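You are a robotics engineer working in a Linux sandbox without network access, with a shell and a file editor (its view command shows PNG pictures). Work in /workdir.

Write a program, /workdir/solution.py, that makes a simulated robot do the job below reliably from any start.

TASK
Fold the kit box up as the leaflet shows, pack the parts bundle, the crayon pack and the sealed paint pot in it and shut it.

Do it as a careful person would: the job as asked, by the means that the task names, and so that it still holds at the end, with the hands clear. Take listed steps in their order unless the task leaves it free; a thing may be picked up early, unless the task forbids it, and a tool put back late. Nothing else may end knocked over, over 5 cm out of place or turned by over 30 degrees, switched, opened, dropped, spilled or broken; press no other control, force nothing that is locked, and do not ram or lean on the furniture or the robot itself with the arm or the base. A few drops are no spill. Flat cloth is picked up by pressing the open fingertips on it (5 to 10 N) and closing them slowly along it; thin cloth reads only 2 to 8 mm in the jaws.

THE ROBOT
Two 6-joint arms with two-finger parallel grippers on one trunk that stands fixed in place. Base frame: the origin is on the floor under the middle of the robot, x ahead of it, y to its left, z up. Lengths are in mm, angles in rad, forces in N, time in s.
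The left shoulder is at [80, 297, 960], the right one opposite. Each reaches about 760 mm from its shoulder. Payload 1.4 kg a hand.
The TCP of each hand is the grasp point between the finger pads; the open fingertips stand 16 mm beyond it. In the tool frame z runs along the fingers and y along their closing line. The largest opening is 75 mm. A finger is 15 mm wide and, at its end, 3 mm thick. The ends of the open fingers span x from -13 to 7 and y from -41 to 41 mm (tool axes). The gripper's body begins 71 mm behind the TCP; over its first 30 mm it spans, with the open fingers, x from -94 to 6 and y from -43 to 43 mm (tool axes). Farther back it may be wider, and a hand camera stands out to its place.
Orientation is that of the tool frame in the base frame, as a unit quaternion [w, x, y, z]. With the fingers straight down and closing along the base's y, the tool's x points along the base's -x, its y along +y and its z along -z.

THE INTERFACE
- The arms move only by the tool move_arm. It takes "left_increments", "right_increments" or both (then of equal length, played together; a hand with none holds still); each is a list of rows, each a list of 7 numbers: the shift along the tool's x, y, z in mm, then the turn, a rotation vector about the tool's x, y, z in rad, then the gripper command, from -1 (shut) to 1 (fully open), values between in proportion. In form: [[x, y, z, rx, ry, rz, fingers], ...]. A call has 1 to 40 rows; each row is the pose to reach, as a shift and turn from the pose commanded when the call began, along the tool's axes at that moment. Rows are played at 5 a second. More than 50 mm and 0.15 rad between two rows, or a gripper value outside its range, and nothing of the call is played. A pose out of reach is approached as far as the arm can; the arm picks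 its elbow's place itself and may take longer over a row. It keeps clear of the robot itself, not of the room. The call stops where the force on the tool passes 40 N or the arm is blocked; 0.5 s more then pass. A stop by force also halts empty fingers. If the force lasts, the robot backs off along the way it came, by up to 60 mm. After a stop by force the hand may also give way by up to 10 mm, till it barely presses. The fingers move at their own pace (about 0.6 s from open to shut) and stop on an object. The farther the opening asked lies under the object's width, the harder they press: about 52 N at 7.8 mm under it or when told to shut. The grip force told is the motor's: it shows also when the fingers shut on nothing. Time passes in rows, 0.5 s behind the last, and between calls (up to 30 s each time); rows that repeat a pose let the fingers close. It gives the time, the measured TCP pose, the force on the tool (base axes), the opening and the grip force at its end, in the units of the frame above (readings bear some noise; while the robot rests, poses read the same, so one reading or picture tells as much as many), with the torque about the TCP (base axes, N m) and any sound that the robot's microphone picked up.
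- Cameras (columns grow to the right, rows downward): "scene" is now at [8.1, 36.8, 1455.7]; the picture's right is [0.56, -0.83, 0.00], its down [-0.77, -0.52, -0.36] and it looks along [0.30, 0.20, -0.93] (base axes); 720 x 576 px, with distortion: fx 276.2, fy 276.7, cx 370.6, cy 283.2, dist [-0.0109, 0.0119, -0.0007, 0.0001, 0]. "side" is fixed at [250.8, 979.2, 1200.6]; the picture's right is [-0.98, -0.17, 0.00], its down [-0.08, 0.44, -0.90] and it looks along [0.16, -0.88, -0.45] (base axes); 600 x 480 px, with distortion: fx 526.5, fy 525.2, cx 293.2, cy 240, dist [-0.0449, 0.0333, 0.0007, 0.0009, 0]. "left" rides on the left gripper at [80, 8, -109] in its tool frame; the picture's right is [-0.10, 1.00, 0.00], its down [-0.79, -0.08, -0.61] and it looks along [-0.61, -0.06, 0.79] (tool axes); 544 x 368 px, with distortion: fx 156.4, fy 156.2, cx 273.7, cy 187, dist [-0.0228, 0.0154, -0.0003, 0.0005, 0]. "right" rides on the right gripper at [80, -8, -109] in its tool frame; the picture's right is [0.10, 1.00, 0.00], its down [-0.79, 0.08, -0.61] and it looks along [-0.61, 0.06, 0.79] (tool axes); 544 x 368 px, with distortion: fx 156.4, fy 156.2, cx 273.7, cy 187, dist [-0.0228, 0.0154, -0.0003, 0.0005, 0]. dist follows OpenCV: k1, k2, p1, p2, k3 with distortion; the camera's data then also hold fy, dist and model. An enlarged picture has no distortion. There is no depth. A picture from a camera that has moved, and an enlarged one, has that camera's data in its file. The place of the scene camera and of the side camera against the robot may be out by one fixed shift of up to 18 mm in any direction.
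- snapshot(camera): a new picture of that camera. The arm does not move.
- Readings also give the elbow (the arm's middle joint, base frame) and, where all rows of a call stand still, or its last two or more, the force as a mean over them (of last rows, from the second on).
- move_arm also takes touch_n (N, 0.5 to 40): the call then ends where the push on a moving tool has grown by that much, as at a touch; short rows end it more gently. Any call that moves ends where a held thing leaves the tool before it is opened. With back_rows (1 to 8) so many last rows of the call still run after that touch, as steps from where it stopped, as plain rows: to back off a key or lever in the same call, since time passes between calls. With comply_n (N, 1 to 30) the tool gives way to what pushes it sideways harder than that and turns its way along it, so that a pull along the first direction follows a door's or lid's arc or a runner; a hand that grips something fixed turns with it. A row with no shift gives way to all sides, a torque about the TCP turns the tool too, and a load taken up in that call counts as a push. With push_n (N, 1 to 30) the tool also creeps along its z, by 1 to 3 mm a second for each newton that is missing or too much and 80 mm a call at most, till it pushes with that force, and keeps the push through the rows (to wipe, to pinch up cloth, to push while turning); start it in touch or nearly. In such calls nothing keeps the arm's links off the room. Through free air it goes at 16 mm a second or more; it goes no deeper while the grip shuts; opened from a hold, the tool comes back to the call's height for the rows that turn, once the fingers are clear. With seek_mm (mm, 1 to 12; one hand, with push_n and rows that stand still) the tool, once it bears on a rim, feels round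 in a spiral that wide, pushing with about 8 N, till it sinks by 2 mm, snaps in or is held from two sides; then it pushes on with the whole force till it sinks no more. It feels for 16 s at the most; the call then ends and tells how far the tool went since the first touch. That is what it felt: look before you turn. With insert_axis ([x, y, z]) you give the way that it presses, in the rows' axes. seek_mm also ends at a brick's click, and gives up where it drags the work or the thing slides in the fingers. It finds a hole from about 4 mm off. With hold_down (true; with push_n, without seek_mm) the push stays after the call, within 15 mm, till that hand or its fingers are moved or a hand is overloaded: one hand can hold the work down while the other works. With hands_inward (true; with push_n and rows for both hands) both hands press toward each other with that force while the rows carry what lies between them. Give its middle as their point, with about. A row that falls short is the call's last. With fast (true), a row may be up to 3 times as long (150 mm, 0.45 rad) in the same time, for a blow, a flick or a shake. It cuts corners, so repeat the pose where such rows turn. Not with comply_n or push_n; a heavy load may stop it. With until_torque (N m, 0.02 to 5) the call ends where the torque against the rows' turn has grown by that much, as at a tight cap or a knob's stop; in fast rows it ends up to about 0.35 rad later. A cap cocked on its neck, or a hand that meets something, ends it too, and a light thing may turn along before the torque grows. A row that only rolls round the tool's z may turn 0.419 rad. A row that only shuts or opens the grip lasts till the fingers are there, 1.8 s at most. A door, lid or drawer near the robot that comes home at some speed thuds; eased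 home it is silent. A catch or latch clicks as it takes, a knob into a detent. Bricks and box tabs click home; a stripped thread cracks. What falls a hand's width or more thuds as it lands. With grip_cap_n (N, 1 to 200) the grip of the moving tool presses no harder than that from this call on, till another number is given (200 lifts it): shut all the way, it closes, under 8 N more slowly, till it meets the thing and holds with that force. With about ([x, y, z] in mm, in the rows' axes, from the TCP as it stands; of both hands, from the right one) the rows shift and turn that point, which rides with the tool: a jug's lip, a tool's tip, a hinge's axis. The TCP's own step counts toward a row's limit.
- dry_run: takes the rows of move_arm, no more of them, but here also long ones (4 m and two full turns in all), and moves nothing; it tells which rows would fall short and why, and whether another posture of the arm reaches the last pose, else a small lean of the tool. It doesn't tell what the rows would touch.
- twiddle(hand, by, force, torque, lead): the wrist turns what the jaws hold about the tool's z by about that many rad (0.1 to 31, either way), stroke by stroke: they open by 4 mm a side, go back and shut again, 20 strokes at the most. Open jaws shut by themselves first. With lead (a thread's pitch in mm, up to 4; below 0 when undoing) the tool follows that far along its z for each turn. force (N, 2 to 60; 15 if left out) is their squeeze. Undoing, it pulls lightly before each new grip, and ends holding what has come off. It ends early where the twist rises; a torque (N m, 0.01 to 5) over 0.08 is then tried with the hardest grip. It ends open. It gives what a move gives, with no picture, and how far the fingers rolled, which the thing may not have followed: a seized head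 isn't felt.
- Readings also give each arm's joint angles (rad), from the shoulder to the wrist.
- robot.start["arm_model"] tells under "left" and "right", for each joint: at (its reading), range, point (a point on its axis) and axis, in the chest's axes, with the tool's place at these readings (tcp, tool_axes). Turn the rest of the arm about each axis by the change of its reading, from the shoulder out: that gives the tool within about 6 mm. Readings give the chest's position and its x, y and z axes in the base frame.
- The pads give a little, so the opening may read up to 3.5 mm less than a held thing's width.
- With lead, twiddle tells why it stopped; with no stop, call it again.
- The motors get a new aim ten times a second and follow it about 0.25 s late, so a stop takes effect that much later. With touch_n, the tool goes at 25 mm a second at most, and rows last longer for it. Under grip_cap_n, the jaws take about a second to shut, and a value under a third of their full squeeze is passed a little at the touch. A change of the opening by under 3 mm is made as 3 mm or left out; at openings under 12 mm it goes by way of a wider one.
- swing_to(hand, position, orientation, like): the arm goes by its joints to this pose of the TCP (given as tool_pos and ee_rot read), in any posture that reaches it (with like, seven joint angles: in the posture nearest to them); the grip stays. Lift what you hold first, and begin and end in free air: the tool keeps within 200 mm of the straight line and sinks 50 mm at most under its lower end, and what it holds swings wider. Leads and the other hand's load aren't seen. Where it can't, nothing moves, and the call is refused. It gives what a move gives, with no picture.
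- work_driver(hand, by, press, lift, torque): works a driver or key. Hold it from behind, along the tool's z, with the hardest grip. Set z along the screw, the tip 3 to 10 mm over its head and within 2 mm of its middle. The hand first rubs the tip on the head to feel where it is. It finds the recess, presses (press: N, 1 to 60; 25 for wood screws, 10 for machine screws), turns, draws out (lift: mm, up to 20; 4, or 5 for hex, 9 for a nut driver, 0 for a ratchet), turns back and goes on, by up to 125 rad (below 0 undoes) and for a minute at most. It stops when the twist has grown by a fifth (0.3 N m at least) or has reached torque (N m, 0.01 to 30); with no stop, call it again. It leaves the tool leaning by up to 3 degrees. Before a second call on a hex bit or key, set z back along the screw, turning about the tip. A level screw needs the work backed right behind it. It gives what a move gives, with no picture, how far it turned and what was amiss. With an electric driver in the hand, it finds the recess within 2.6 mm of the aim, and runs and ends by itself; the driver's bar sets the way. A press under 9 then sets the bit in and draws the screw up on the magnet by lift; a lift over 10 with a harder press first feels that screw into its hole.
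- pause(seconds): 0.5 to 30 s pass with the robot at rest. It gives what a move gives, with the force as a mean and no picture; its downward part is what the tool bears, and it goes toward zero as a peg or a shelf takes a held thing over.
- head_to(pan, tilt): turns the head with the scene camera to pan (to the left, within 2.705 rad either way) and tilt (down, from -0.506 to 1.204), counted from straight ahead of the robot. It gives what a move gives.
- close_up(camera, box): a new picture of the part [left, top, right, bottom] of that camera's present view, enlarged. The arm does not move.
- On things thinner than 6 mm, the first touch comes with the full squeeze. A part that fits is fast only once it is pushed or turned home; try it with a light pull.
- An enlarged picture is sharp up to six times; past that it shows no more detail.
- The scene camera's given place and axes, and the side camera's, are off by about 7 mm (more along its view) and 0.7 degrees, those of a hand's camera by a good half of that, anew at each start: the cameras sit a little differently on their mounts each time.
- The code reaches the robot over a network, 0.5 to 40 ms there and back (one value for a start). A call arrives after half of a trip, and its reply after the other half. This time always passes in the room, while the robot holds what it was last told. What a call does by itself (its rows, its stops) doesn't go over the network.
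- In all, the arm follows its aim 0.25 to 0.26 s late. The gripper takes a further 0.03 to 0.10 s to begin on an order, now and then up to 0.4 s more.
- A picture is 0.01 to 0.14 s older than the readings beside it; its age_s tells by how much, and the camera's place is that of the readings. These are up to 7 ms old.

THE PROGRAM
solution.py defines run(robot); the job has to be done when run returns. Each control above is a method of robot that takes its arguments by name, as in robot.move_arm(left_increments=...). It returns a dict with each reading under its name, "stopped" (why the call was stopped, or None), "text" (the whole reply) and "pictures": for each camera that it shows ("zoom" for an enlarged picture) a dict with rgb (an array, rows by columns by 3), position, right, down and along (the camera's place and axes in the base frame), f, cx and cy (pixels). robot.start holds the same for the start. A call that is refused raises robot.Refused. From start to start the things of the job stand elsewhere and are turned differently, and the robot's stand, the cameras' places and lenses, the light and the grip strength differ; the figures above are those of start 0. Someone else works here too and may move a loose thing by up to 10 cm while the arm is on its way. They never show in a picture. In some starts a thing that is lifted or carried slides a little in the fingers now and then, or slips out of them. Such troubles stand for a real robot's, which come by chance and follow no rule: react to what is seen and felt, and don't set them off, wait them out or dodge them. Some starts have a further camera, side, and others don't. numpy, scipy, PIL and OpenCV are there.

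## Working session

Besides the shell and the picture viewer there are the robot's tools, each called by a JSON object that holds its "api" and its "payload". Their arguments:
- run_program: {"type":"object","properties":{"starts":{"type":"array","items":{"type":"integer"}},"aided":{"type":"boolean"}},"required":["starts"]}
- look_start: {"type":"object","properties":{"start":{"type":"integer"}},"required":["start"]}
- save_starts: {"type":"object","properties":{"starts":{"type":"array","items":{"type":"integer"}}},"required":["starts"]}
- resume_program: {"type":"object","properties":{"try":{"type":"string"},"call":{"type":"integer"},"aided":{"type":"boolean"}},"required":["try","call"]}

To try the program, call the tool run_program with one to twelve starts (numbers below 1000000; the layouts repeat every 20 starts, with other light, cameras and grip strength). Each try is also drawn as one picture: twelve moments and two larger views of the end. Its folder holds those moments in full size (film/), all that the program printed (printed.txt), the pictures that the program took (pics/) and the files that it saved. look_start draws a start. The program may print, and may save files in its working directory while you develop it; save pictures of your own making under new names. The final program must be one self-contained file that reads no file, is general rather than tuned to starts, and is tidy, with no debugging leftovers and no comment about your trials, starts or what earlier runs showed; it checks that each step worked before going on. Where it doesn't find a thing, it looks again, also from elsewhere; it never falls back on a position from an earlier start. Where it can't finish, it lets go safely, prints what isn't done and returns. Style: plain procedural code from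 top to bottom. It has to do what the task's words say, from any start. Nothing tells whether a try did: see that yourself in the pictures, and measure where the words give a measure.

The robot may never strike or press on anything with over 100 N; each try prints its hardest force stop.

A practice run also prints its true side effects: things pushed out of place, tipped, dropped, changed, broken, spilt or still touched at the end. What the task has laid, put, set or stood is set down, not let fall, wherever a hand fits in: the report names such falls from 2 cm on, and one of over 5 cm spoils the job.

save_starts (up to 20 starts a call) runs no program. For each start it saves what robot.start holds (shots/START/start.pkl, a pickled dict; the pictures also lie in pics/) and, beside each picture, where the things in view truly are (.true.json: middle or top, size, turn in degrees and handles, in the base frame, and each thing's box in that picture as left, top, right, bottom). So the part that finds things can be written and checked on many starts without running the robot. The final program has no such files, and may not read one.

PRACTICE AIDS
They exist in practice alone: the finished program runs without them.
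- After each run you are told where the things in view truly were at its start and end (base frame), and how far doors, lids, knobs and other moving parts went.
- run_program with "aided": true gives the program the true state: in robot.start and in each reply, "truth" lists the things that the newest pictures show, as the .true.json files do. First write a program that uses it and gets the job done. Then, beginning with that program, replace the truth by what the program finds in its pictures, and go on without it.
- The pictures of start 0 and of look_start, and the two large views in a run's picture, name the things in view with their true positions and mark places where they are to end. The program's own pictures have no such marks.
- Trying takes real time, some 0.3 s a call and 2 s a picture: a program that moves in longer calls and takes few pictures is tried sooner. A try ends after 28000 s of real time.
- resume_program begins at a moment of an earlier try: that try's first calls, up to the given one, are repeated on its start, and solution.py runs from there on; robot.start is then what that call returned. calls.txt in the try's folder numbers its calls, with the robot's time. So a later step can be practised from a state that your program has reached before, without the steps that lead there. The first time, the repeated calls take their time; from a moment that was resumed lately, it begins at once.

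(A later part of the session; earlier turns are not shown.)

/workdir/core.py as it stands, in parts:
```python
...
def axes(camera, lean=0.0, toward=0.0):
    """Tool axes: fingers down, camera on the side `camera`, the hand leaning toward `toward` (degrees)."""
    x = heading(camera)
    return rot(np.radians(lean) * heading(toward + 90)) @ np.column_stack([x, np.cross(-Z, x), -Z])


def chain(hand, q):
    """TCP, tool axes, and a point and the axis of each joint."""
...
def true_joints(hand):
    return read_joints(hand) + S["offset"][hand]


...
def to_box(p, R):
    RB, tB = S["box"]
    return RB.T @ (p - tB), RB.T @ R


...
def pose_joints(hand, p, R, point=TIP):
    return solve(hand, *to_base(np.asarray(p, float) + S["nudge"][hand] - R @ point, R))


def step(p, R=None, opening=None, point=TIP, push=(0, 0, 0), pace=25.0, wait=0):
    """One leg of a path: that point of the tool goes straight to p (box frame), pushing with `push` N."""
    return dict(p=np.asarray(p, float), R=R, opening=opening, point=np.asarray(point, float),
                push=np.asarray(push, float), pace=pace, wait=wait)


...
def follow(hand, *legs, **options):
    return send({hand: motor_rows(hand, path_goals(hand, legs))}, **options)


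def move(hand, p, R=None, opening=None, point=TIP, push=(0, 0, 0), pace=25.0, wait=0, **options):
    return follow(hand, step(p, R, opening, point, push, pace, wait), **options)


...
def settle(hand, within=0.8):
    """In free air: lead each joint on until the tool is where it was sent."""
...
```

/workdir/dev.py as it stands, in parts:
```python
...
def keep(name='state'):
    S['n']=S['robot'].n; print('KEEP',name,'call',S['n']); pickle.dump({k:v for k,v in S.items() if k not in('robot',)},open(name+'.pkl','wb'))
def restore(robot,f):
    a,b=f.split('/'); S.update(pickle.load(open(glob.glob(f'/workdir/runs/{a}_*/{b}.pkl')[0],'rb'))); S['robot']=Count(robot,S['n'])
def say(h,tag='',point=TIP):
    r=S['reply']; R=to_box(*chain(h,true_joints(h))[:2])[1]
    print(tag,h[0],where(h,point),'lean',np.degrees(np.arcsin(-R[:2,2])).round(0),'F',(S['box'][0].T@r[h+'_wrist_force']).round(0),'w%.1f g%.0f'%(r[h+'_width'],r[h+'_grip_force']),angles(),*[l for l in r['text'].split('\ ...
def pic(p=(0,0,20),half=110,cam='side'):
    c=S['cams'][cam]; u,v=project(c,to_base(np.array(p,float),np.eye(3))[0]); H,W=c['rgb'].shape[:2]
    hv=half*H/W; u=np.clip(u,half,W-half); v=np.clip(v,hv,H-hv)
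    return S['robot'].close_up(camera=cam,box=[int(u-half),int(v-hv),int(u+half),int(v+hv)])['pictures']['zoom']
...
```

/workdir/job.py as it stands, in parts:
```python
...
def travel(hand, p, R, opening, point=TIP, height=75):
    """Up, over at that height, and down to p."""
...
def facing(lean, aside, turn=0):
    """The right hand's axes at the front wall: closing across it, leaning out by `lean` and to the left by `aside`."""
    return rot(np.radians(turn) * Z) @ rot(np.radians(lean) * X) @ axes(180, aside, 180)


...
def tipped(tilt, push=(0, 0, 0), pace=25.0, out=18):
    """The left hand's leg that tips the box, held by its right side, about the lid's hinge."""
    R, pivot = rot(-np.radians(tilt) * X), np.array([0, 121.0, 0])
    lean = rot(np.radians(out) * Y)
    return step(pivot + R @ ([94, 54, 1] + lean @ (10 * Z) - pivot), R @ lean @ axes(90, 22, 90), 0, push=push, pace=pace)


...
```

```bash
cd /workdir && cat job.py solution.py show.sh
```

```text
from dev import *


def inner_tip(side, width):
    return (0, side * (width / 2 + 1.6), 16)


def outer_pad(side, width):
    return (0, -side * width / 2, 16)


def best_side(hand, poses):
    """Of the two ways round for the tool, the one that leaves the joints most room. poses(side): (p, R, point)."""
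    return max((1, -1), key=lambda side: min(min(pose_joints(hand, *pose)[1] for pose in poses(side)), 0.5)
               - 0.02 * np.abs(pose_joints(hand, *poses(side)[0])[0] - S["goal"][hand]).max())


def travel(hand, p, R, opening, point=TIP, height=75):
    """Up, over at that height, and down to p."""
    here = where(hand)
    if here[2] < height - 10:
        move(hand, [here[0], here[1], height], pace=40)
    swing(hand, pose_joints(hand, [p[0], p[1], max(p[2], height)], R, point)[0], opening)
    if p[2] < height:
        move(hand, p, R, opening, point, pace=25)


def pin(hand, spot, R, opening, point, force=20):
    """Set one fingertip down on the card and press."""
    move(hand, spot + 5 * Z, R, opening, point, pace=12)
    settle(hand)
    follow(hand, step(spot - 2 * Z, R, opening, point, pace=3), step(spot, R, opening, point, (0, 0, -force), pace=4))


def width(hand):
    return S["reply"][hand + "_width"]


def crease(hand, hinge, inward, length, side, leans=(24, 36), inside=5, squeeze=20, hold=0):
    """With one fingertip on the card beside a hinge, the other lifts the edge beyond it."""
    R = lambda lean: axes(inward + 90 * side, lean, inward)
    tip = lambda w=None: inner_tip(side, width(hand) if w is None else w)
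    down = (0, 0, -29)
    spot, span = hinge + inside * heading(inward), length + inside - 3.2
    pin(hand, spot, R(-3.3), span + 7, tip(span + 7), 29); say(hand, "pin", tip())
    move(hand, spot, None, span - 9, tip(span), down, wait=4, grip_cap_n=squeeze); say(hand, "squeeze", tip())
    for lean in leans:
        move(hand, spot, R(lean), span - 9, tip(), down, pace=12, wait=hold * (lean == leans[-1])); say(hand, str(lean), tip())
    follow(hand, step(spot, None, None, tip(), pace=10), step(spot + 16 * Z, None, None, tip(), pace=8)); say(hand, "up", tip())


def scoop(hand, hinge, inward, length, side, most):
    """Take a slightly raised panel by its rim, and fold it over to that angle."""
    n = heading(inward)
    R = lambda lean: axes(inward + 90 * side, lean, inward)
    foot, w = hinge * [1, 1, 0], length + 7
    move(hand, foot - (length + 3) * n + 22 * Z, R(-6), w, outer_pad(side, w), pace=20)
    move(hand, foot - (length + 3) * n + 6 * Z, R(-6), w, outer_pad(side, w), pace=10)
    settle(hand)
    move(hand, foot - (length + 1) * n, R(-6), w, outer_pad(side, w), pace=3, wait=1); say(hand, "down", outer_pad(side, w))
    follow(hand, step(foot - (length - 4) * n + 1 * Z, R(-6), 26, outer_pad(side, 26), pace=4, wait=2),
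           step(foot - (length - 9) * n + 7 * Z, R(-6), 14, outer_pad(side, 14), pace=4, wait=2), grip_cap_n=200); say(hand, "14")
    rim = lambda angle: foot + 1.35 * Z + (length - 12) * (np.sin(np.radians(angle)) * Z - np.cos(np.radians(angle)) * n)
    follow(hand, step(foot - 10 * n + (length - 19) * Z, R(-4), 0, pace=7), step(rim(85), R(-4), 0, pace=7, wait=1)); say(hand, "pinch")
    follow(hand, *[step(rim(angle), R(angle - 90), 0, pace=20) for angle in (105, most)], step(rim(most), wait=1)); say(hand, "over")
    follow(hand, *[step(rim(angle), R(angle - 90), 0, pace=25) for angle in (110, 92)], step(rim(92), None, 40, wait=2),
           step(rim(92) + 35 * Z, None, 40)); say(hand, "off")


def overbend(hand, hinge, inward, length, side, most):
    """With one fingertip on the card, the other presses a standing panel far over, so that it stays upright."""
    reach = length + 12
    spot = hinge + reach * heading(inward)

    def leg(lean, w, force=0, **more):
        return step(spot, axes(inward + 90 * side, lean, inward), w, inner_tip(side, w), (0, 0, -force), **more)

    def bent(angle):
        cos, sin = np.cos(np.radians(angle)), np.sin(np.radians(angle))
        d = (length - 6) * min(1, 0.67 / abs(cos))
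        across, up = reach + d * cos + 1.35 * sin, d * sin - 1.35 * cos - 1.35
        return np.degrees(np.arctan2(up, across)), np.hypot(across, up) - 1.6

    wide = leg(5, min(75, 2 * length + 4))
    follow(hand, dict(wide, p=spot + 45 * Z))
    pin(hand, spot, wide["R"], wide["opening"], wide["point"], 18)
    way = [*np.linspace((5, wide["opening"]), bent(80), 5)[1:], *map(bent, np.linspace(80, 132, 7)[1:])]
    follow(hand, *[leg(*x, 18, pace=18) for x in way]); say(hand, "bend", inner_tip(side, width(hand)))
    follow(hand, leg(*bent(142), 24, pace=10), leg(*bent(most + 3), 27, pace=10, wait=15)); say(hand, "bent", inner_tip(side, width(hand)))
    follow(hand, *[leg(*x, 18) for x in way[::-2]], dict(wide, pace=15), dict(wide, p=spot + 48 * Z, pace=15)); say(hand, "off")


def fold_up(hand, name, most=152):
    _, (u, v), lies, outline = PANELS[name]
    hinge, inward = np.array([u, v, CARD]), lies + 180
    length = max(np.subtract(outline, (u, v)) @ heading(lies)[:2])
    side = best_side(hand, lambda side: [(hinge + z * Z, axes(inward + 90 * side, lean, inward), TIP)
                                         for z, lean in ((0, -6), (20, 38))])
    travel(hand, hinge + 45 * Z, axes(inward + 90 * side), length + 9, inner_tip(side, length + 9))
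    tlook(hand)
    crease(hand, hinge, inward, length, side)
    scoop(hand, hinge, inward, length, side, 128)
    S["angle"][name] = 65
    tlook(hand, [name])
    overbend(hand, hinge, inward, length, side, most)
    S["angle"][name] = 88
    tlook(hand, [name])


def fold_front_ear(hand, which):
    """One fingertip holds the base down while the other goes round the ear's hinge."""
    m = 1 if which == "left" else -1
    corner = np.array([-94 * m, -78.1, CARD])
    spot = corner + [54 * m, 12, 0]
    poses = []
    for edge in ((-20, 10), (-18, -3), (-15, -13), (-6, -18), (4, -19), (12, -15), (18, -9), (21, 1), (20, 10), (17, 17)):
        d = np.subtract((54, 12), edge)
        w = np.sqrt(d @ d - 36)
        way = 90 + m * (np.degrees(np.arctan2(d[1], d[0]) + np.arctan2(6, w)) - 90)
        poses.append((axes(way + 90 * m, 7, way), w - 1.6, inner_tip(m, w - 1.6)))
    travel(hand, spot + 50 * Z, *poses[0])
    tlook(hand, [which + " side"])
    pin(hand, spot, *poses[0], 16); say(hand, "pin", poses[0][2])
    for k in (1, 4, 7):
        follow(hand, *[step(spot, *pose, (0, 0, -16), pace=15) for pose in poses[k:k + 3]], grip_cap_n=200); say(hand, "sweep", poses[k + 2][2])
    follow(hand, step(spot, *poses[-1], (0, 0, -16), wait=15), *[step(spot, *pose, (0, 0, -16), pace=25) for pose in poses[8:5:-1]],
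           step(spot, *poses[6], pace=15), step(spot + 50 * Z, *poses[6], pace=15)); say(hand, "off")
    S["angle"][which + " front ear"] = 80
    tlook(hand, [which + " side", which + " front ear"])


def hold_base(spot):
    """The left hand keeps the box from sliding."""
    back = toward_shoulder("left", spot)[0]
    R = axes(back, 15, back)
    travel("left", spot + 25 * Z, R, 0)
    pin("left", spot, R, 0, (6, 0, 16), 27); say("left", "hold")


def facing(lean, aside, turn=0):
    """The right hand's axes at the front wall: closing across it, leaning out by `lean` and to the left by `aside`."""
    return rot(np.radians(turn) * Z) @ rot(np.radians(lean) * X) @ axes(180, aside, 180)


def front_lean():
    return next((a for a in range(10, 40, 5) if min(pose_joints("right", [-25, v, z], facing(lean, a))[1]
                                                    for v, z, lean in ((-126, 110, 10), (-94, 55, 5), (-75, 10, 0))) > 0.12), 40)


def together(legs, **options):
    """Both hands follow their legs, row for row."""
    return send({hand: motor_rows(hand, path_goals(hand, legs[hand])) for hand in legs}, **options)


def tipped(tilt, push=(0, 0, 0), pace=25.0, out=18):
    """The left hand's leg that tips the box, held by its right side, about the lid's hinge."""
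    R, pivot = rot(-np.radians(tilt) * X), np.array([0, 121.0, 0])
    lean = rot(np.radians(out) * Y)
    return step(pivot + R @ ([94, 54, 1] + lean @ (10 * Z) - pivot), R @ lean @ axes(90, 22, 90), 0, push=push, pace=pace)


def hold_side():
    hand, p, R = "left", tipped(0)["p"], tipped(0)["R"]
    travel(hand, p - 58 * R[:, 2], R, 40)
    tlook(hand, ["right side"])
    follow(hand, step(p + 5 * Z, R, 40, pace=15), step(p, R, 30, pace=5), step(p, R, 0, wait=3), grip_cap_n=200); say(hand, "side")


def raise_front(u=-25.0):
    """The left hand tips the box and lowers it again past the right hand's fingers."""
    hand, aside = "right", front_lean()
    R = lambda lean: facing(lean, aside)
    nose = (6, 3.3, 16)
    follow("left", *[tipped(t) for t in (8, 16, 24, 32)]); say("left", "tipped")
    pic((0, -40, 60), 150)
    travel(hand, np.array([u, -150, 190.0]), R(10), 0, nose, 190)
    follow(hand, step([u, -140, 108], R(10), 0, nose), step([u, -126, 108], R(10), 0, nose)); say(hand, "beside", nose)
    pic((0, -40, 60), 150)
    keep("tipped")
    path = np.array([(32, -126, 108, 10), (24, -120, 104, 10), (16, -115, 92, 10), (8, -106, 76, 8), (0, -94, 55, 5)])
    for a, b in zip(path, path[1:]):
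        rows = np.linspace(a, b, 4)[1:]
        together({"left": [tipped(t, (0, -2, 0), pace=99) for t, _, _, _ in rows],
                  hand: [step([u, v, z], R(lean), 0, nose, (0, 2, 2), pace=99) for _, v, z, lean in rows]}); say(hand, "lower", nose)
    follow("left", tipped(0, (0, -2, -8))); say("left", "down")
    pic((0, -40, 40), 130)
    keep("raised")


def guide(hand, legs, lag, within=3.5, tries=2, shift=lambda: 0, tag="guide"):
    """Follow the legs against a load: the aim is led on by what the hand has fallen short. Gives that lead."""
    for leg in legs:
        for _ in range(tries):
            follow(hand, dict(leg, p=leg["p"] + shift() + lag))
            miss = leg["p"] + shift() - where(hand, leg["point"])
            lag = np.clip(lag + 0.8 * miss, -30, 30)
            say(hand, f"{tag} {miss.round()}", leg["point"])
            if np.linalg.norm(miss) < within:
                break
    return lag


def roll_over(u=-25.0):
    hand, aside = "right", front_lean()
    R = facing(0, aside)
    nose = lambda w: (6, w / 2 + 3.3, 16)
    leg = lambda v, z, w, push=(0, 0, 0): step([u, v, z], R, w, nose(w), push, pace=7)
    arc = lambda a, force: leg(-82.5 + 33 * np.sin(np.radians(a)), 39 + 33 * np.cos(np.radians(a)), 40,
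                               force * np.array([0, np.cos(np.radians(a + 12)), -np.sin(np.radians(a + 12))]))
    follow("left", tipped(0, (0, -4, -12), out=-1)); say("left", "upright")
    lag = guide(hand, [arc(0, 3), arc(20, 6), arc(40, 6.5), arc(60, 6.5), arc(78, 6.5)], np.zeros(3), tries=3, tag="over")
    pic((0, -80, 30), 110)
    keep("over")
    lag[1] = 0
    guide(hand, [leg(-54, 40, 38, (0, -1, -7)), leg(-54, 30, 34, (0, -1, -7)), leg(-56, 20, 27, (0, 0, -6)), leg(-58, 11, 22, (0, 0, -4))], lag, tag="die")
    pic((0, -80, 30), 110)
    keep("die")
    move(hand, np.array([u, -70, 11]), R, 0, nose(9.4), pace=4, wait=4, grip_cap_n=200); say(hand, "squeeze", nose(9.4))
    pic((0, -80, 30), 110)
import sys; sys.path.insert(0,'/workdir')
from job import *
def run(robot):
    restore(robot,'049/state')
    hand,R='right',facing(0,10); c=(6,0,16)
    move(hand,[-25,-78,26],R,24,c,wait=2); say(hand,'open',c)
    move(hand,[-25,-77,10],R,24,c,(0,0,-8),pace=4,wait=2); say(hand,'low',c)
    move(hand,[-25,-78,10],R,0,c,(0,1,-6),wait=4); say(hand,'sq',c); print(S['reply']['text'][-300:])
    pic((0,-80,30),90)
    move(hand,[-25,-78,12],R,16,c,wait=2); move(hand,[-25,-78,60],R,16,c); say(hand,'up',c)
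    move(hand,[-25,-77,52],R,0,c,wait=2); say(hand,'above',c)
    for f in (10,20,30):
        move(hand,[-25,-77,40],R,0,c,(0,1,-f),pace=5,wait=3); say(hand,f'press {f}',c)
    pic((0,-80,30),90)
    move(hand,[-25,-77,60],R,0,c); say(hand,'off',c)
    pic((0,-80,30),90)
#!/bin/bash
# show.sh pattern : lines of the newest run
d=$(ls -d runs/* | tail -1); grep -E "$1" $d/printed.txt | cut -c1-170
```

View /workdir/pics/leaf.png

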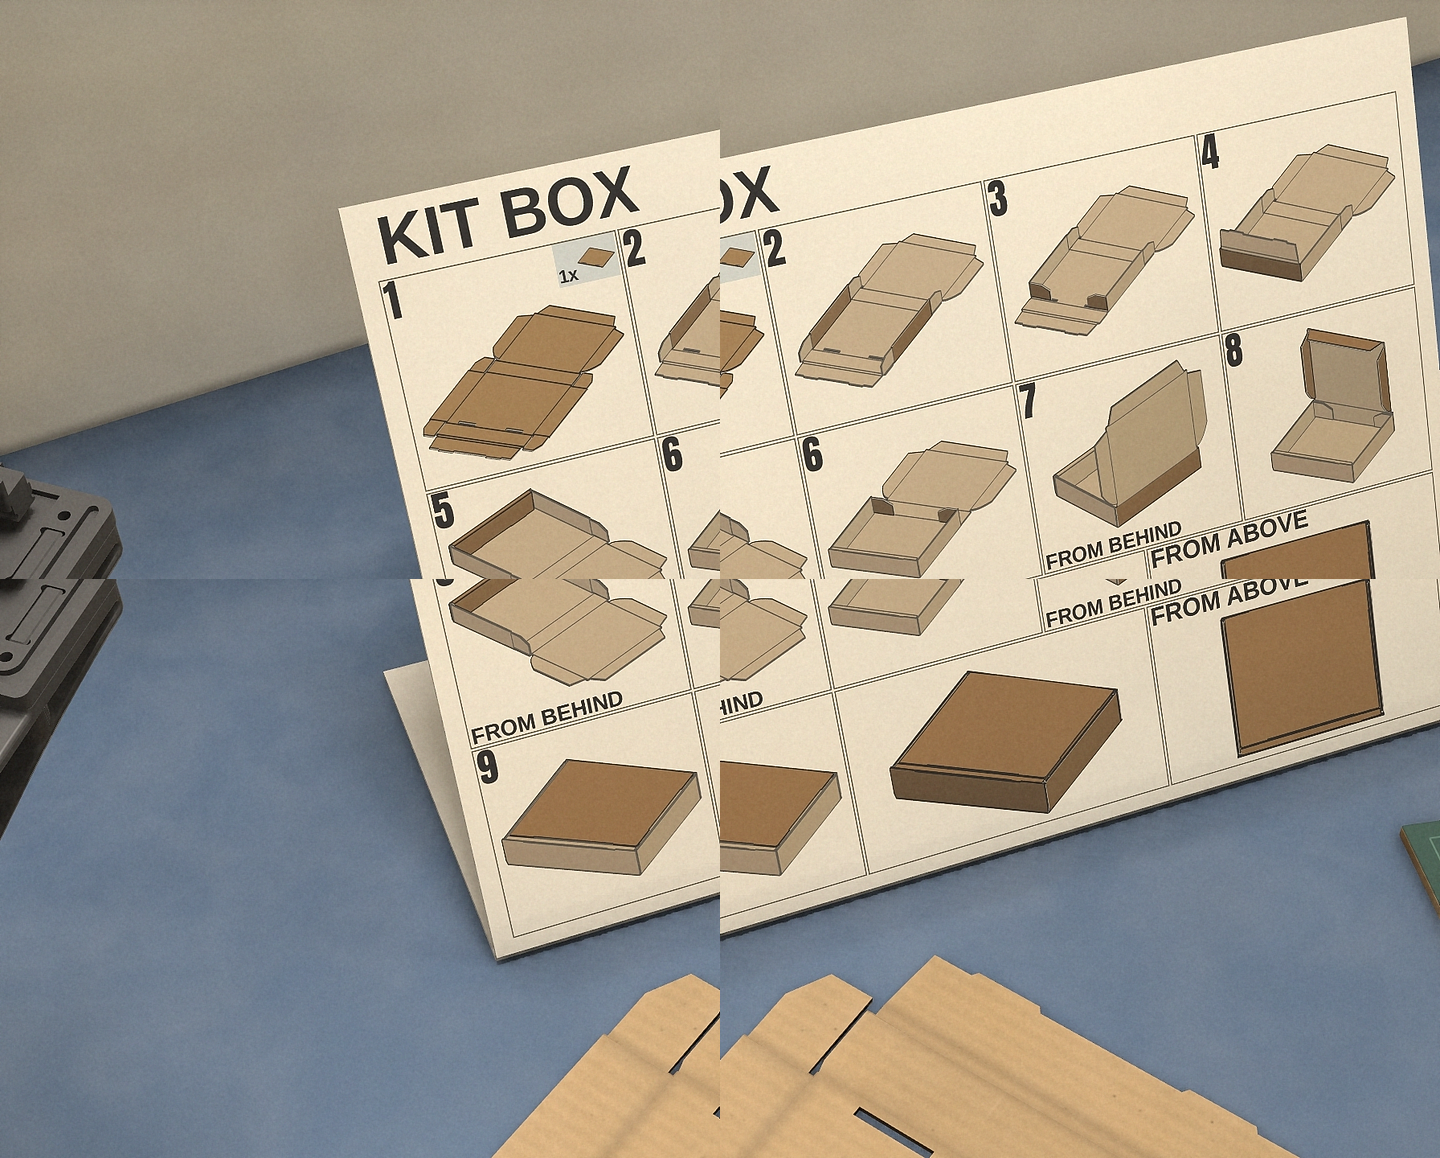

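```bash
cd /workdir && ls runs/051_start18 runs/051_start18/pics | head -40; cat runs/051_start18/printed.txt | cut -c1-220; grep -n "" runs/049_start18/printed.txt | tail -45 | cut -c1-170
```

```text
runs/051_start18:
calls.txt
film
film.png
pics
printed.txt
solution.py

runs/051_start18/pics:
186_zoom.json
186_zoom.png
191_zoom.json
191_zoom.png
198_zoom.json
198_zoom.png
200_zoom.json
200_zoom.png
open r [-23.  -79.4  33.4] lean [-11.  -1.] F [ 2. -1. -2.] w24.3 g3 FW=84 WT=27 IW=100 box 386,118,742 34 t0
low r [-24.7 -74.5   6.9] lean [-10.  -1.] F [-1.  1.  8.] w24.3 g3 FW=89 WT=34 IW=116 box 386,118,741 34 t0
sq r [-25.8 -81.    0.8] lean [-10.   1.] F [3. 0. 4.] w8.4 g57 LS=86 WT=55 IW=124
joint angles: [0.796, 1.051, 0.0, 1.093, 0.785, 1.634, 0.243]
right_elbow: [234.0, -122.0, 1091.0]
right joints allow a turn about the tool's z of: [1.745, -2.269]
chest position: [-0.1, 0.1, 960.0]
chest axes: [[1.0, 0.0, 0.0001], [0.0, 1.0, 0.0], [-0.0001, 0.0, 1.0]]
head pan, tilt: [0.183, 1.058]
up r [-41.3 -91.3  32.3] lean [-5.  2.] F [ 11.  -0. -10.] w14.8 g6 WT=45 BW=3 box 380,99,760 33 t8
above r [-38.1 -92.2  26.7] lean [-7.  4.] F [11.  1. -0.] w8.4 g57 FW=91 WT=54 box 382,101,757 33 t7
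press 10 r [-35.6 -88.9  17. ] lean [-8.  3.] F [-0. -2.  4.] w8.4 g56 WT=57 box 383,105,752 34 t5
press 20 r [-33.6 -85.3   5. ] lean [-8.  2.] F [-1. -2.  9.] w8.4 g57 IW=121 BW=0 box 383,110,745 35 t2
press 30 r [-36.3 -83.3  -1.9] lean [-7.  1.] F [-4. -3. 19.] w8.4 g57 WT=58 box 383,111,741 34 t0
off r [-47.8 -91.9  25.3] lean [-4.  3.] F [11. -1. -6.] w8.4 g57 BW=2 box 376,97,755 32 t6
45:off l [-55.6 -79.2  55.8] lean [5. 4.] F [ 1. -1. -3.] w40.3 g0 LS=76 LFE=73 box 379,119,741 34 t0
46:  look 65 [1.5 0.1 0. ] 0.2 LS=67 LFE=76
47:  look 72 [-1.3  2.2 -0.1] -0.5 RS=73
48:pin l [ 38.8 -67.9   1.1] lean [-7.  1.] F [-1. -0. 14.] w71.8 g0 
49:sweep l [ 36.5 -68.9   1.8] lean [-5.  4.] F [ 2. -4. 12.] w65.0 g0 RS=78 RFE=20 box 380,119,741 34 t0
50:sweep l [ 36.8 -69.8   2. ] lean [-5.  5.] F [ 3. -6. 11.] w39.1 g1 RS=92 RFE=70 box 381,119,741 35 t0
51:sweep l [ 41.8 -69.2   0.9] lean [-8.  1.] F [-2.  5. 14.] w35.0 g0 RS=75 RFE=142
52:off l [ 56.6 -80.7  57.5] lean [-5.  5.] F [-1.  3. -2.] w39.9 g0 RFE=80
53:  look 71 [-1.8 -2.1  0.3] 0.6 RS=69 RFE=81
54:KEEP ears call 115
55:  look 70 [ 1.3  4.8 -0.6] -0.0 RS=71
56:side l [94.8 53.5 10. ] lean [17. 22.] F [1. 1. 2.] w2.3 g58 RS=71 box 382,119,741 35 t0
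57:tipped l [97.8 70.  45.2] lean [16. 51.] F [ 1. -2. -2.] w1.9 g58 BW=4 LID=25 box 374,135,807 36 t31
58:beside r [ -26.2 -125.4  109.7] lean [-10. -10.] F [-5. -1. -2.] w0.0 g42 
59:KEEP tipped call 125
60:lower r [ -24.2 -118.9  113.6] lean [-11. -10.] F [10. -3.  1.] w0.0 g42 RS=82 FW=8 WT=4 IW=3 LID=20 box 377,137,807 30 t26
61:lower r [ -22.6 -120.5  100. ] lean [-11.  -9.] F [ 6. -4.  2.] w0.0 g42 RS=84 FW=19 WT=9 IW=7 LID=14 box 380,133,794 29 t20
62:lower r [ -20.9 -105.5   83.9] lean [-11.  -8.] F [-6. -2.  2.] w0.0 g43 LS=74 RS=80 LFE=75 FW=52 BW=0 LID=10 box 383,125,772 31 t11
63:lower r [-22.4 -90.6  62.4] lean [-11.  -6.] F [ 8. -2.  1.] w0.0 g42 RS=78 LFE=85 RFE=86 FW=79 box 386,118,754 33 t5
64:down l [98.4 48.7  8.8] lean [16. 23.] F [-4.  6.  9.] w2.3 g58 WT=7 box 386,119,751 33 t5
65:KEEP raised call 131
66:upright l [95.  47.8 11.2] lean [-1. 23.] F [5. 1. 7.] w2.3 g58 RS=92 RFE=89 FW=82 WT=5 IW=5 box 387,118,745 34 t2
67:over [-0. -3. -3.] r [-24.7 -79.8  74.7] lean [-10.  -0.] F [ 7. -1. -2.] w39.9 g0 LFE=91 FW=91 box 386,118,745 34 t2
68:over [-0. -3. -2.] r [-24.9 -80.   73.9] lean [-10.  -1.] F [ 5. -0. -1.] w39.9 g0 
69:over [ 2. -1.  3.] r [-27.  -70.1  66.7] lean [-10.  -1.] F [-4. -5.  3.] w39.5 g0 LFE=93 RFE=96 WT=13 IW=11 box 386,118,742 34 t1
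70:over [ 2. -1.  3.] r [-27.3 -70.2  67.3] lean [-9. -1.] F [-14.  -5.   2.] w39.5 g0 
71:over [ 2. -0.  2.] r [-26.7 -71.1  67.6] lean [-9. -1.] F [-9. -4.  2.] w39.5 g0  box 386,118,742 34 t0
72:over [ 1.  7. -2.] r [-26.5 -68.6  66.1] lean [-9.  0.] F [-3. -5.  4.] w39.5 g0 RFE=104
73:over [2. 2. 1.] r [-27.  -63.6  63. ] lean [-8.  0.] F [-9. -6.  4.] w39.5 g0 LFE=96 RFE=109 WT=24 IW=12
74:over [2. 3. 0.] r [-26.6 -57.   55.4] lean [-8.  1.] F [-16.  -5.   6.] w39.5 g0 LFE=101 WT=41 LID=9 box 386,118,741 34 t0
75:over [ 1.  7. -7.] r [-26.3 -57.3  53.3] lean [-8.  2.] F [-8. -4.  8.] w39.9 g0 IW=16
76:over [ 1.  3. -1.] r [-26.3 -53.5  46.8] lean [-7.  2.] F [-10.  -5.   8.] w39.9 g0 WT=37 IW=38
77:over [2. 3. 2.] r [-26.8 -52.9  44.3] lean [-7.  3.] F [-9. -4.  8.] w39.9 g0 IW=43
78:KEEP over call 144
79:die [ 1.  4. -0.] r [-25.7 -58.1  40.4] lean [-7.  1.] F [4. 2. 9.] w36.9 g0 LFE=98 RFE=94 WT=34 IW=59
80:die [1. 2. 0.] r [-26.1 -55.6  39.6] lean [-7.  1.] F [-3. -1.  9.] w36.9 g0 
81:die [ 1.  2. -7.] r [-25.6 -55.6  37.2] lean [-7.  1.] F [ 1. -1. 10.] w33.8 g0 LS=76 IW=64
82:die [ 1.  1. -5.] r [-26.  -55.1  35.4] lean [-7.  1.] F [ 1.  0. 12.] w33.8 g0 WT=33 IW=71
83:die [  2.  -0. -11.] r [-26.6 -55.6  31.1] lean [-7.  2.] F [ 1. -2. 15.] w26.6 g0 LS=78 LFE=94 RFE=92 IW=81
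84:die [ 0.  1. -8.] r [-25.3 -56.6  28.4] lean [-7.  2.] F [-9. -1. 16.] w27.0 g0 RFE=96 IW=86
85:die [ -0.   1. -13.] r [-24.8 -58.7  24.5] lean [-7.  2.] F [-14.  -4.  19.] w24.3 g14 LS=80 RFE=98 WT=29 IW=99
86:die [ -0.   1. -12.] r [-24.9 -59.1  23.1] lean [-7.  2.] F [-9. -3. 19.] w23.6 g10 IW=102
87:KEEP die call 153
88:squeeze r [-24.1 -71.6  27.4] lean [-10.  -0.] F [6. 1. 4.] w11.8 g58 LS=84 LFE=90 RFE=90 WT=34 IW=122
89:KEEP state call 155
```

```bash
cd /workdir && cat > solution.py <<'EOF'
import sys; sys.path.insert(0,'/workdir')
from job import *
def run(robot):
    restore(robot,'049/state')
    hand,R='right',facing(0,10); c=(6,0,16)
    move(hand,[-25,-78,26],R,24,c,wait=2); say(hand,'open',c)
    move(hand,[-25,-77,14],R,24,c,(0,0,-6),pace=4,wait=2); say(hand,'low',c)
    move(hand,[-25,-78,14],R,10.5,c,(0,1,-3),wait=4); say(hand,'sq',c)
    leg=tipped(0,out=-1)
    follow('left',dict(leg,opening=40,wait=2),dict(leg,opening=40,p=leg['p']+60*Z)); say('left','off')
    keep('closed')
    RL=axes(90,12,0); spot=np.array([58,-76.5,44.])
    travel('left',spot+12*Z,RL,0); settle('left'); say('left','above')
    pic((0,-80,30),90)
    move('left',spot-2*Z,pace=3); say('left','touch')
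    move(hand,[-25,-78,12],R,10.5,c,(0,1,-8)); say(hand,'r',c)
    for f in (10,18,24,30):
        move('left',spot-3*Z,push=(0,0,-f),pace=5,wait=3); say('left',f'press {f}')
    print(S['reply']['text'][:600])
    pic((0,-80,30),90)
    move('left',spot+20*Z); say('left','off')
    move(hand,[-25,-78,12],R,40,c,wait=4); say(hand,'open',c)
    pic((0,-80,30),90)
EOF
```

```text
(no output)
```

{"api": "resume_program", "payload": {"try": "049_start18", "call": 155, "aided": true}}

```text
start 18: the program crashed; ended at 230 s after 6 calls; force stops 0; side effects: kit box front is still touched; kit box inner is still touched; picture: runs/052_start18/film.png
truly, at the start (base frame, mm): kit box middle [376.0, 122.0, 741.0], turned 35.0 degrees; parts bundle middle [658.0, -39.0, 755.0], turned -37.0 degrees; kit box inside top [375.0, 123.0, 743.0], turned 35.0 degrees; crayon pack middle [610.0, -103.0, 755.0], turned -37.0 degrees; sealed paint pot middle [563.0, -168.0, 759.0], turned -37.0 degrees; kit box left side middle [284.0, 57.0, 741.0], turned to 0.0 degrees (shut 90.0, open 0.0); kit box left front ear middle [342.0, -25.0, 741.0], turned to 0.0 degrees (shut 90.0, open 0.0); kit box back wall middle [319.0, 204.0, 741.0], turned to -0.0 degrees (shut 90.0, open 0.0); kit box left back ear middle [227.0, 139.0, 741.0], turned to 0.0 degrees (shut 90.0, open 0.0); kit box front wall middle [434.0, 40.0, 741.0], turned to -0.0 degrees (shut 90.0, open 0.0); kit box wall top middle [446.0, 22.0, 741.0], turned to 0.0 degrees (shut 90.0, open 0.0); kit box right side middle [468.0, 187.0, 741.0], turned to 0.0 degrees (shut 90.0, open 0.0); kit box inner wall middle [459.0, 4.0, 741.0], turned to 0.0 degrees (shut 90.0, open 0.0); kit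 box lid middle [264.0, 282.0, 741.0], turned to 0.0 degrees (shut 90.0, open 0.0); kit box right back ear middle [411.0, 268.0, 741.0], turned to 0.0 degrees (shut 90.0, open 0.0); kit box left lid wing middle [178.0, 225.0, 741.0], turned to 0.0 degrees (shut 90.0, open 0.0)
truly, at the end (base frame, mm): kit box middle [386.0, 118.0, 741.0], turned 34.0 degrees; parts bundle middle [658.0, -39.0, 755.0], turned -37.0 degrees; kit box inside top [385.0, 120.0, 743.0], turned 34.0 degrees; crayon pack middle [610.0, -103.0, 755.0], turned -37.0 degrees; sealed paint pot middle [563.0, -168.0, 759.0], turned -37.0 degrees; kit box wall top middle [430.0, 53.0, 781.0], turned to 44.4 degrees (shut 90.0, open 0.0); kit box inner wall middle [427.0, 58.0, 765.0], turned to 123.9 degrees (shut 90.0, open 0.0); kit box front wall middle [431.0, 51.0, 760.0], turned to 90.7 degrees (shut 90.0, open 0.0); kit box left front ear middle [369.0, 13.0, 761.0], turned to 89.9 degrees (shut 90.0, open 0.0); kit box right back ear middle [410.0, 254.0, 760.0], turned to -0.7 degrees (shut 90.0, open 0.0); kit box right side middle [465.0, 171.0, 760.0], turned to 87.7 degrees (shut 90.0, open 0.0); kit box left side middle [307.0, 65.0, 760.0], turned to 86.0 degrees (shut 90.0, open 0.0); kit box back wall middle [330.0, 202.0, 741.0], turned to -0.0 degrees (shut 90.0, open 0.0); kit box right lid wing middle [362.0, 339.0, 754.0], turned to 0.8 degrees (shut 90.0, open 0.0); kit box lid middle [278.0, 280.0, 753.0], turned to 8.9 degrees (shut 90.0, open 0.0); kit box left back ear middle [251.0, 148.0, 760.0], turned to -0.6 degrees (shut 90.0, open 0.0)
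truly, parts that move: kit box left side turns from 90 (shut) to 0 (open) degrees: 0 at the start, 0 to 86 on the way, 86 at the end; kit box left front ear turns from 90 (shut) to 0 (open) degrees: 0 at the start, 0 to 89.9 on the way, 89.9 at the end; kit box back wall turns from 90 (shut) to 0 (open) degrees: -0 at the start, -0 to 0.1 on the way, -0 at the end; kit box left back ear turns from 90 (shut) to 0 (open) degrees: 0 at the start, -0.6 to 0 on the way, -0.6 at the end; kit box front wall turns from 90 (shut) to 0 (open) degrees: -0 at the start, -0 to 90.7 on the way, 90.7 at the end; kit box wall top turns from 90 (shut) to 0 (open) degrees: 0 at the start, 0 to 44.4 on the way, 44.4 at the end; kit box right side turns from 90 (shut) to 0 (open) degrees: 0 at the start, 0 to 91.9 on the way, 87.7 at the end; kit box inner wall turns from 90 (shut) to 0 (open) degrees: 0 at the start, 0 to 123.9 on the way, 123.9 at the end
open r [-24.  -80.2  34.5] lean [-10.  -1.] F [-2. -2. -1.] w24.7 g2 LFE=88 FW=82 WT=26 IW=97
low r [-24.4 -75.3  14.6] lean [-10.  -1.] F [-5. -0.  8.] w23.9 g2 LFE=90 FW=89 WT=33 IW=114
sq r [-23.4 -79.   15.1] lean [-10.  -1.] F [ 1. -0.  6.] w12.5 g14 WT=43 IW=124
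off l [93.3 52.5 71. ] lean [-1. 22.] F [-0.  1. -5.] w40.3 g0 LS=86 RS=88
KEEP closed call 159
   ! None ['left hand out of reach, approached as far as the arm can: row 2 (row 2: the arm would meet the other arm; short by 11.0 mm and 0.035 rad)']
Traceback (most recent call last):
  File "solution.py", line 13, in run
    travel('left',spot+12*Z,RL,0); settle('left'); say('left','above')
    ~~~~~~^^^^^^^^^^^^^^^^^^^^^^^
  File "/workdir/job.py", line 23, in travel
    swing(hand, pose_joints(hand, [p[0], p[1], max(p[2], height)], R, point)[0], opening)
    ~~~~~^^^^^^^^^^^^^^^^^^^^^^^^^^^^^^^^^^^^^^^^^^^^^^^^^^^^^^^^^^^^^^^^^^^^^^^^^^^^^^^^
  File "/workdir/core.py", line 219, in swing
    return send({hand: motor_rows(hand, [(q0 + (q - q0) * k / count, np.zeros(6), opening)
  File "/workdir/core.py", line 147, in send
    raise Stuck(reply["stopped"] or "out of reach")
core.Stuck: out of reach
```

```bash
cd /workdir && cat > solution.py <<'EOF'
import sys; sys.path.insert(0,'/workdir')
from job import *
def run(robot):
    restore(robot,'052/closed')
    hand,R='right',facing(0,10); c=(6,0,16)
    RL=axes(90,24,10); spot=np.array([68,-76.5,44.]); tip=(0,0,16)
    travel('left',spot+12*Z,RL,0); settle('left'); say('left','above')
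    pic((0,-80,30),90)
    move('left',spot-2*Z,pace=3); say('left','touch')
    move(hand,[-25,-78,12],R,10.5,c,(0,1,-8)); say(hand,'r',c)
    for f in (10,18,24,30):
        move('left',spot-3*Z,push=(0,0,-f),pace=5,wait=3); say('left',f'press {f}')
    print(S['reply']['text'][:300])
    pic((0,-80,30),90)
    move('left',spot+20*Z); say('left','off')
    move(hand,[-25,-78,12],R,40,c,wait=4); say(hand,'open',c)
    pic((0,-80,30),90)
EOF
```

```text
(no output)
```

{"api": "resume_program", "payload": {"try": "052_start18", "call": 159, "aided": true}}

```text
start 18: the program crashed; ended at 230 s after 2 calls; force stops 0; side effects: kit box front is still touched; kit box inner is still touched; picture: runs/053_start18/film.png
truly, at the start (base frame, mm): kit box middle [376.0, 122.0, 741.0], turned 35.0 degrees; parts bundle middle [658.0, -39.0, 755.0], turned -37.0 degrees; kit box inside top [375.0, 123.0, 743.0], turned 35.0 degrees; crayon pack middle [610.0, -103.0, 755.0], turned -37.0 degrees; sealed paint pot middle [563.0, -168.0, 759.0], turned -37.0 degrees; kit box left side middle [284.0, 57.0, 741.0], turned to 0.0 degrees (shut 90.0, open 0.0); kit box left front ear middle [342.0, -25.0, 741.0], turned to 0.0 degrees (shut 90.0, open 0.0); kit box back wall middle [319.0, 204.0, 741.0], turned to -0.0 degrees (shut 90.0, open 0.0); kit box left back ear middle [227.0, 139.0, 741.0], turned to 0.0 degrees (shut 90.0, open 0.0); kit box front wall middle [434.0, 40.0, 741.0], turned to -0.0 degrees (shut 90.0, open 0.0); kit box wall top middle [446.0, 22.0, 741.0], turned to 0.0 degrees (shut 90.0, open 0.0); kit box right side middle [468.0, 187.0, 741.0], turned to 0.0 degrees (shut 90.0, open 0.0); kit box inner wall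 middle [459.0, 4.0, 741.0], turned to 0.0 degrees (shut 90.0, open 0.0); kit box lid middle [264.0, 282.0, 741.0], turned to 0.0 degrees (shut 90.0, open 0.0); kit box right back ear middle [411.0, 268.0, 741.0], turned to 0.0 degrees (shut 90.0, open 0.0); kit box left lid wing middle [178.0, 225.0, 741.0], turned to 0.0 degrees (shut 90.0, open 0.0)
truly, at the end (base frame, mm): kit box middle [386.0, 118.0, 742.0], turned 34.0 degrees; parts bundle middle [658.0, -39.0, 755.0], turned -37.0 degrees; kit box inside top [385.0, 120.0, 743.0], turned 34.0 degrees; crayon pack middle [610.0, -103.0, 755.0], turned -37.0 degrees; sealed paint pot middle [563.0, -168.0, 759.0], turned -37.0 degrees; kit box wall top middle [430.0, 53.0, 781.0], turned to 44.4 degrees (shut 90.0, open 0.0); kit box inner wall middle [427.0, 58.0, 765.0], turned to 123.9 degrees (shut 90.0, open 0.0); kit box front wall middle [431.0, 51.0, 760.0], turned to 90.7 degrees (shut 90.0, open 0.0); kit box left front ear middle [369.0, 13.0, 761.0], turned to 89.9 degrees (shut 90.0, open 0.0); kit box right back ear middle [410.0, 254.0, 760.0], turned to -0.7 degrees (shut 90.0, open 0.0); kit box right side middle [465.0, 171.0, 760.0], turned to 87.7 degrees (shut 90.0, open 0.0); kit box left side middle [307.0, 65.0, 760.0], turned to 86.0 degrees (shut 90.0, open 0.0); kit box back wall middle [330.0, 202.0, 742.0], turned to -0.0 degrees (shut 90.0, open 0.0); kit box right lid wing middle [362.0, 339.0, 754.0], turned to 0.8 degrees (shut 90.0, open 0.0); kit box lid middle [278.0, 280.0, 753.0], turned to 8.9 degrees (shut 90.0, open 0.0); kit box left back ear middle [251.0, 148.0, 760.0], turned to -0.6 degrees (shut 90.0, open 0.0)
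truly, parts that move: kit box left side turns from 90 (shut) to 0 (open) degrees: 0 at the start, 0 to 86 on the way, 86 at the end; kit box left front ear turns from 90 (shut) to 0 (open) degrees: 0 at the start, 0 to 89.9 on the way, 89.9 at the end; kit box back wall turns from 90 (shut) to 0 (open) degrees: -0 at the start, -0 to 0.1 on the way, -0 at the end; kit box left back ear turns from 90 (shut) to 0 (open) degrees: 0 at the start, -0.6 to 0 on the way, -0.6 at the end; kit box front wall turns from 90 (shut) to 0 (open) degrees: -0 at the start, -0 to 90.7 on the way, 90.7 at the end; kit box wall top turns from 90 (shut) to 0 (open) degrees: 0 at the start, 0 to 44.4 on the way, 44.4 at the end; kit box right side turns from 90 (shut) to 0 (open) degrees: 0 at the start, 0 to 91.9 on the way, 87.7 at the end; kit box inner wall turns from 90 (shut) to 0 (open) degrees: 0 at the start, 0 to 123.9 on the way, 123.9 at the end
   ! None ['left hand out of reach, approached as far as the arm can: row 2 (row 2: the arm would meet the other arm; short by 11.0 mm and 0.035 rad)']
Traceback (most recent call last):
  File "solution.py", line 7, in run
    travel('left',spot+12*Z,RL,0); settle('left'); say('left','above')
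    ~~~~~~^^^^^^^^^^^^^^^^^^^^^^^
  File "/workdir/job.py", line 23, in travel
    swing(hand, pose_joints(hand, [p[0], p[1], max(p[2], height)], R, point)[0], opening)
    ~~~~~^^^^^^^^^^^^^^^^^^^^^^^^^^^^^^^^^^^^^^^^^^^^^^^^^^^^^^^^^^^^^^^^^^^^^^^^^^^^^^^^
  File "/workdir/core.py", line 219, in swing
    return send({hand: motor_rows(hand, [(q0 + (q - q0) * k / count, np.zeros(6), opening)
  File "/workdir/core.py", line 147, in send
    raise Stuck(reply["stopped"] or "out of reach")
core.Stuck: out of reach
```

```bash
cd /workdir && tail -4 runs/053_start18/calls.txt | cut -c1-600; tail -3 runs/052_start18/calls.txt | cut -c1-600; cat > t1.py <<'EOF'
from job import *
class R_: start=None; Refused=Exception
restore(R_,'052/closed')
for h in HANDS:
    for nm,q in (('true',true_joints(h)),('aim',S['aim'][h]+S['offset'][h])):
        p,R,pts,_=chain(h,q); print(h,nm,q.round(2),[to_box(x,R)[0].round() for x in (*pts[2:5],p)])
RL=axes(90,24,10); q=pose_joints('left',[68,-76.5,75],RL)[0]; p,R,pts,_=chain('left',q); print(q.round(2),[to_box(x,R)[0].round() for x in (*pts[2:5],p)])
EOF
python3 t1.py
```

```text
158 226.8 s move_arm
159 228.5 s move_arm
160 229.5 s move_arm
161 230.2 s swing_to
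159 228.5 s move_arm
160 229.5 s move_arm
161 230.2 s swing_to
left true [ 0.2  0.3  2.   0.5  1.3 -0.7] [array([-72., 244., 468.]), array([ 74.,  95., 327.]), array([ 89.,  80., 257.]), array([93., 58., 86.])]
left aim [ 0.2  0.3  2.   0.5  1.3 -0.7] [array([-75., 247., 470.]), array([ 75.,  95., 334.]), array([ 90.,  80., 264.]), array([96., 57., 93.])]
right true [0.8 1.  1.1 0.8 1.6 0.2] [array([-256., -124.,  356.]), array([-20., -84., 276.]), array([ -7., -82., 204.]), array([-20., -79.,  32.])]
right aim [0.8 1.1 1.1 0.8 1.6 0.2] [array([-252., -121.,  349.]), array([-20., -80., 260.]), array([ -9., -78., 187.]), array([-28., -74.,  16.])]
[ 0.4  1.3  0.4  1.6  1.2 -0.6] [array([  3.,  97., 294.]), array([ 144., -111.,  316.]), array([ 137., -100.,  243.]), array([ 70., -68.,  88.])]
```

View /workdir/runs/053_start18/film.png

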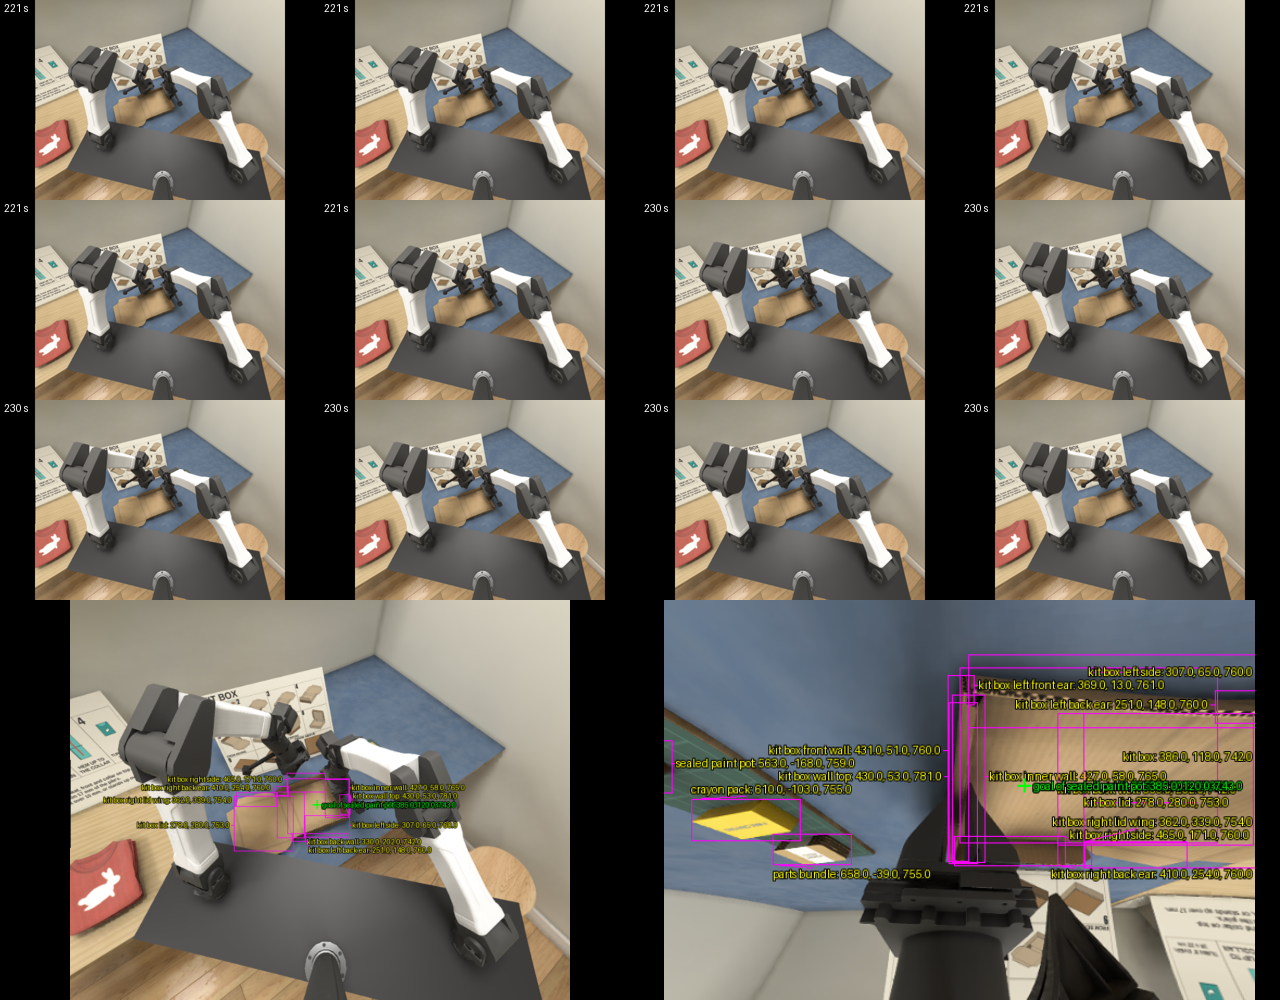

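```bash
cd /workdir && cat > solution.py <<'EOF'
import sys; sys.path.insert(0,'/workdir')
from job import *
def run(robot):
    restore(robot,'052/closed')
    hand,R='right',facing(0,36); c=(6,0,16)
    move(hand,[-40,-78,14],R,12,c,(-3,0,-3),pace=12,wait=2); say(hand,'lean',c)
    RL=axes(90,20,10); spot=np.array([68,-76.5,44.]); tip=(0,0,16)
    follow('left',step([110,40,85],RL,0),step([100,-70,75]),step(spot+12*Z)); settle('left'); say('left','above')
    pic((0,-80,30),90)
    keep('above')
    move('left',spot-2*Z,pace=3); say('left','touch')
    move(hand,[-40,-78,12],R,10.5,c,(0,1,-8)); say(hand,'r',c)
    for f in (10,18,24,30):
        move('left',spot-3*Z,push=(0,0,-f),pace=5,wait=3); say('left',f'press {f}')
    print(S['reply']['text'][:300])
    pic((0,-80,30),90)
    move('left',spot+20*Z); say('left','off')
    move(hand,[-40,-78,12],R,40,c,wait=4); say(hand,'open',c)
    pic((0,-80,30),90)
EOF
```

```text
(no output)
```

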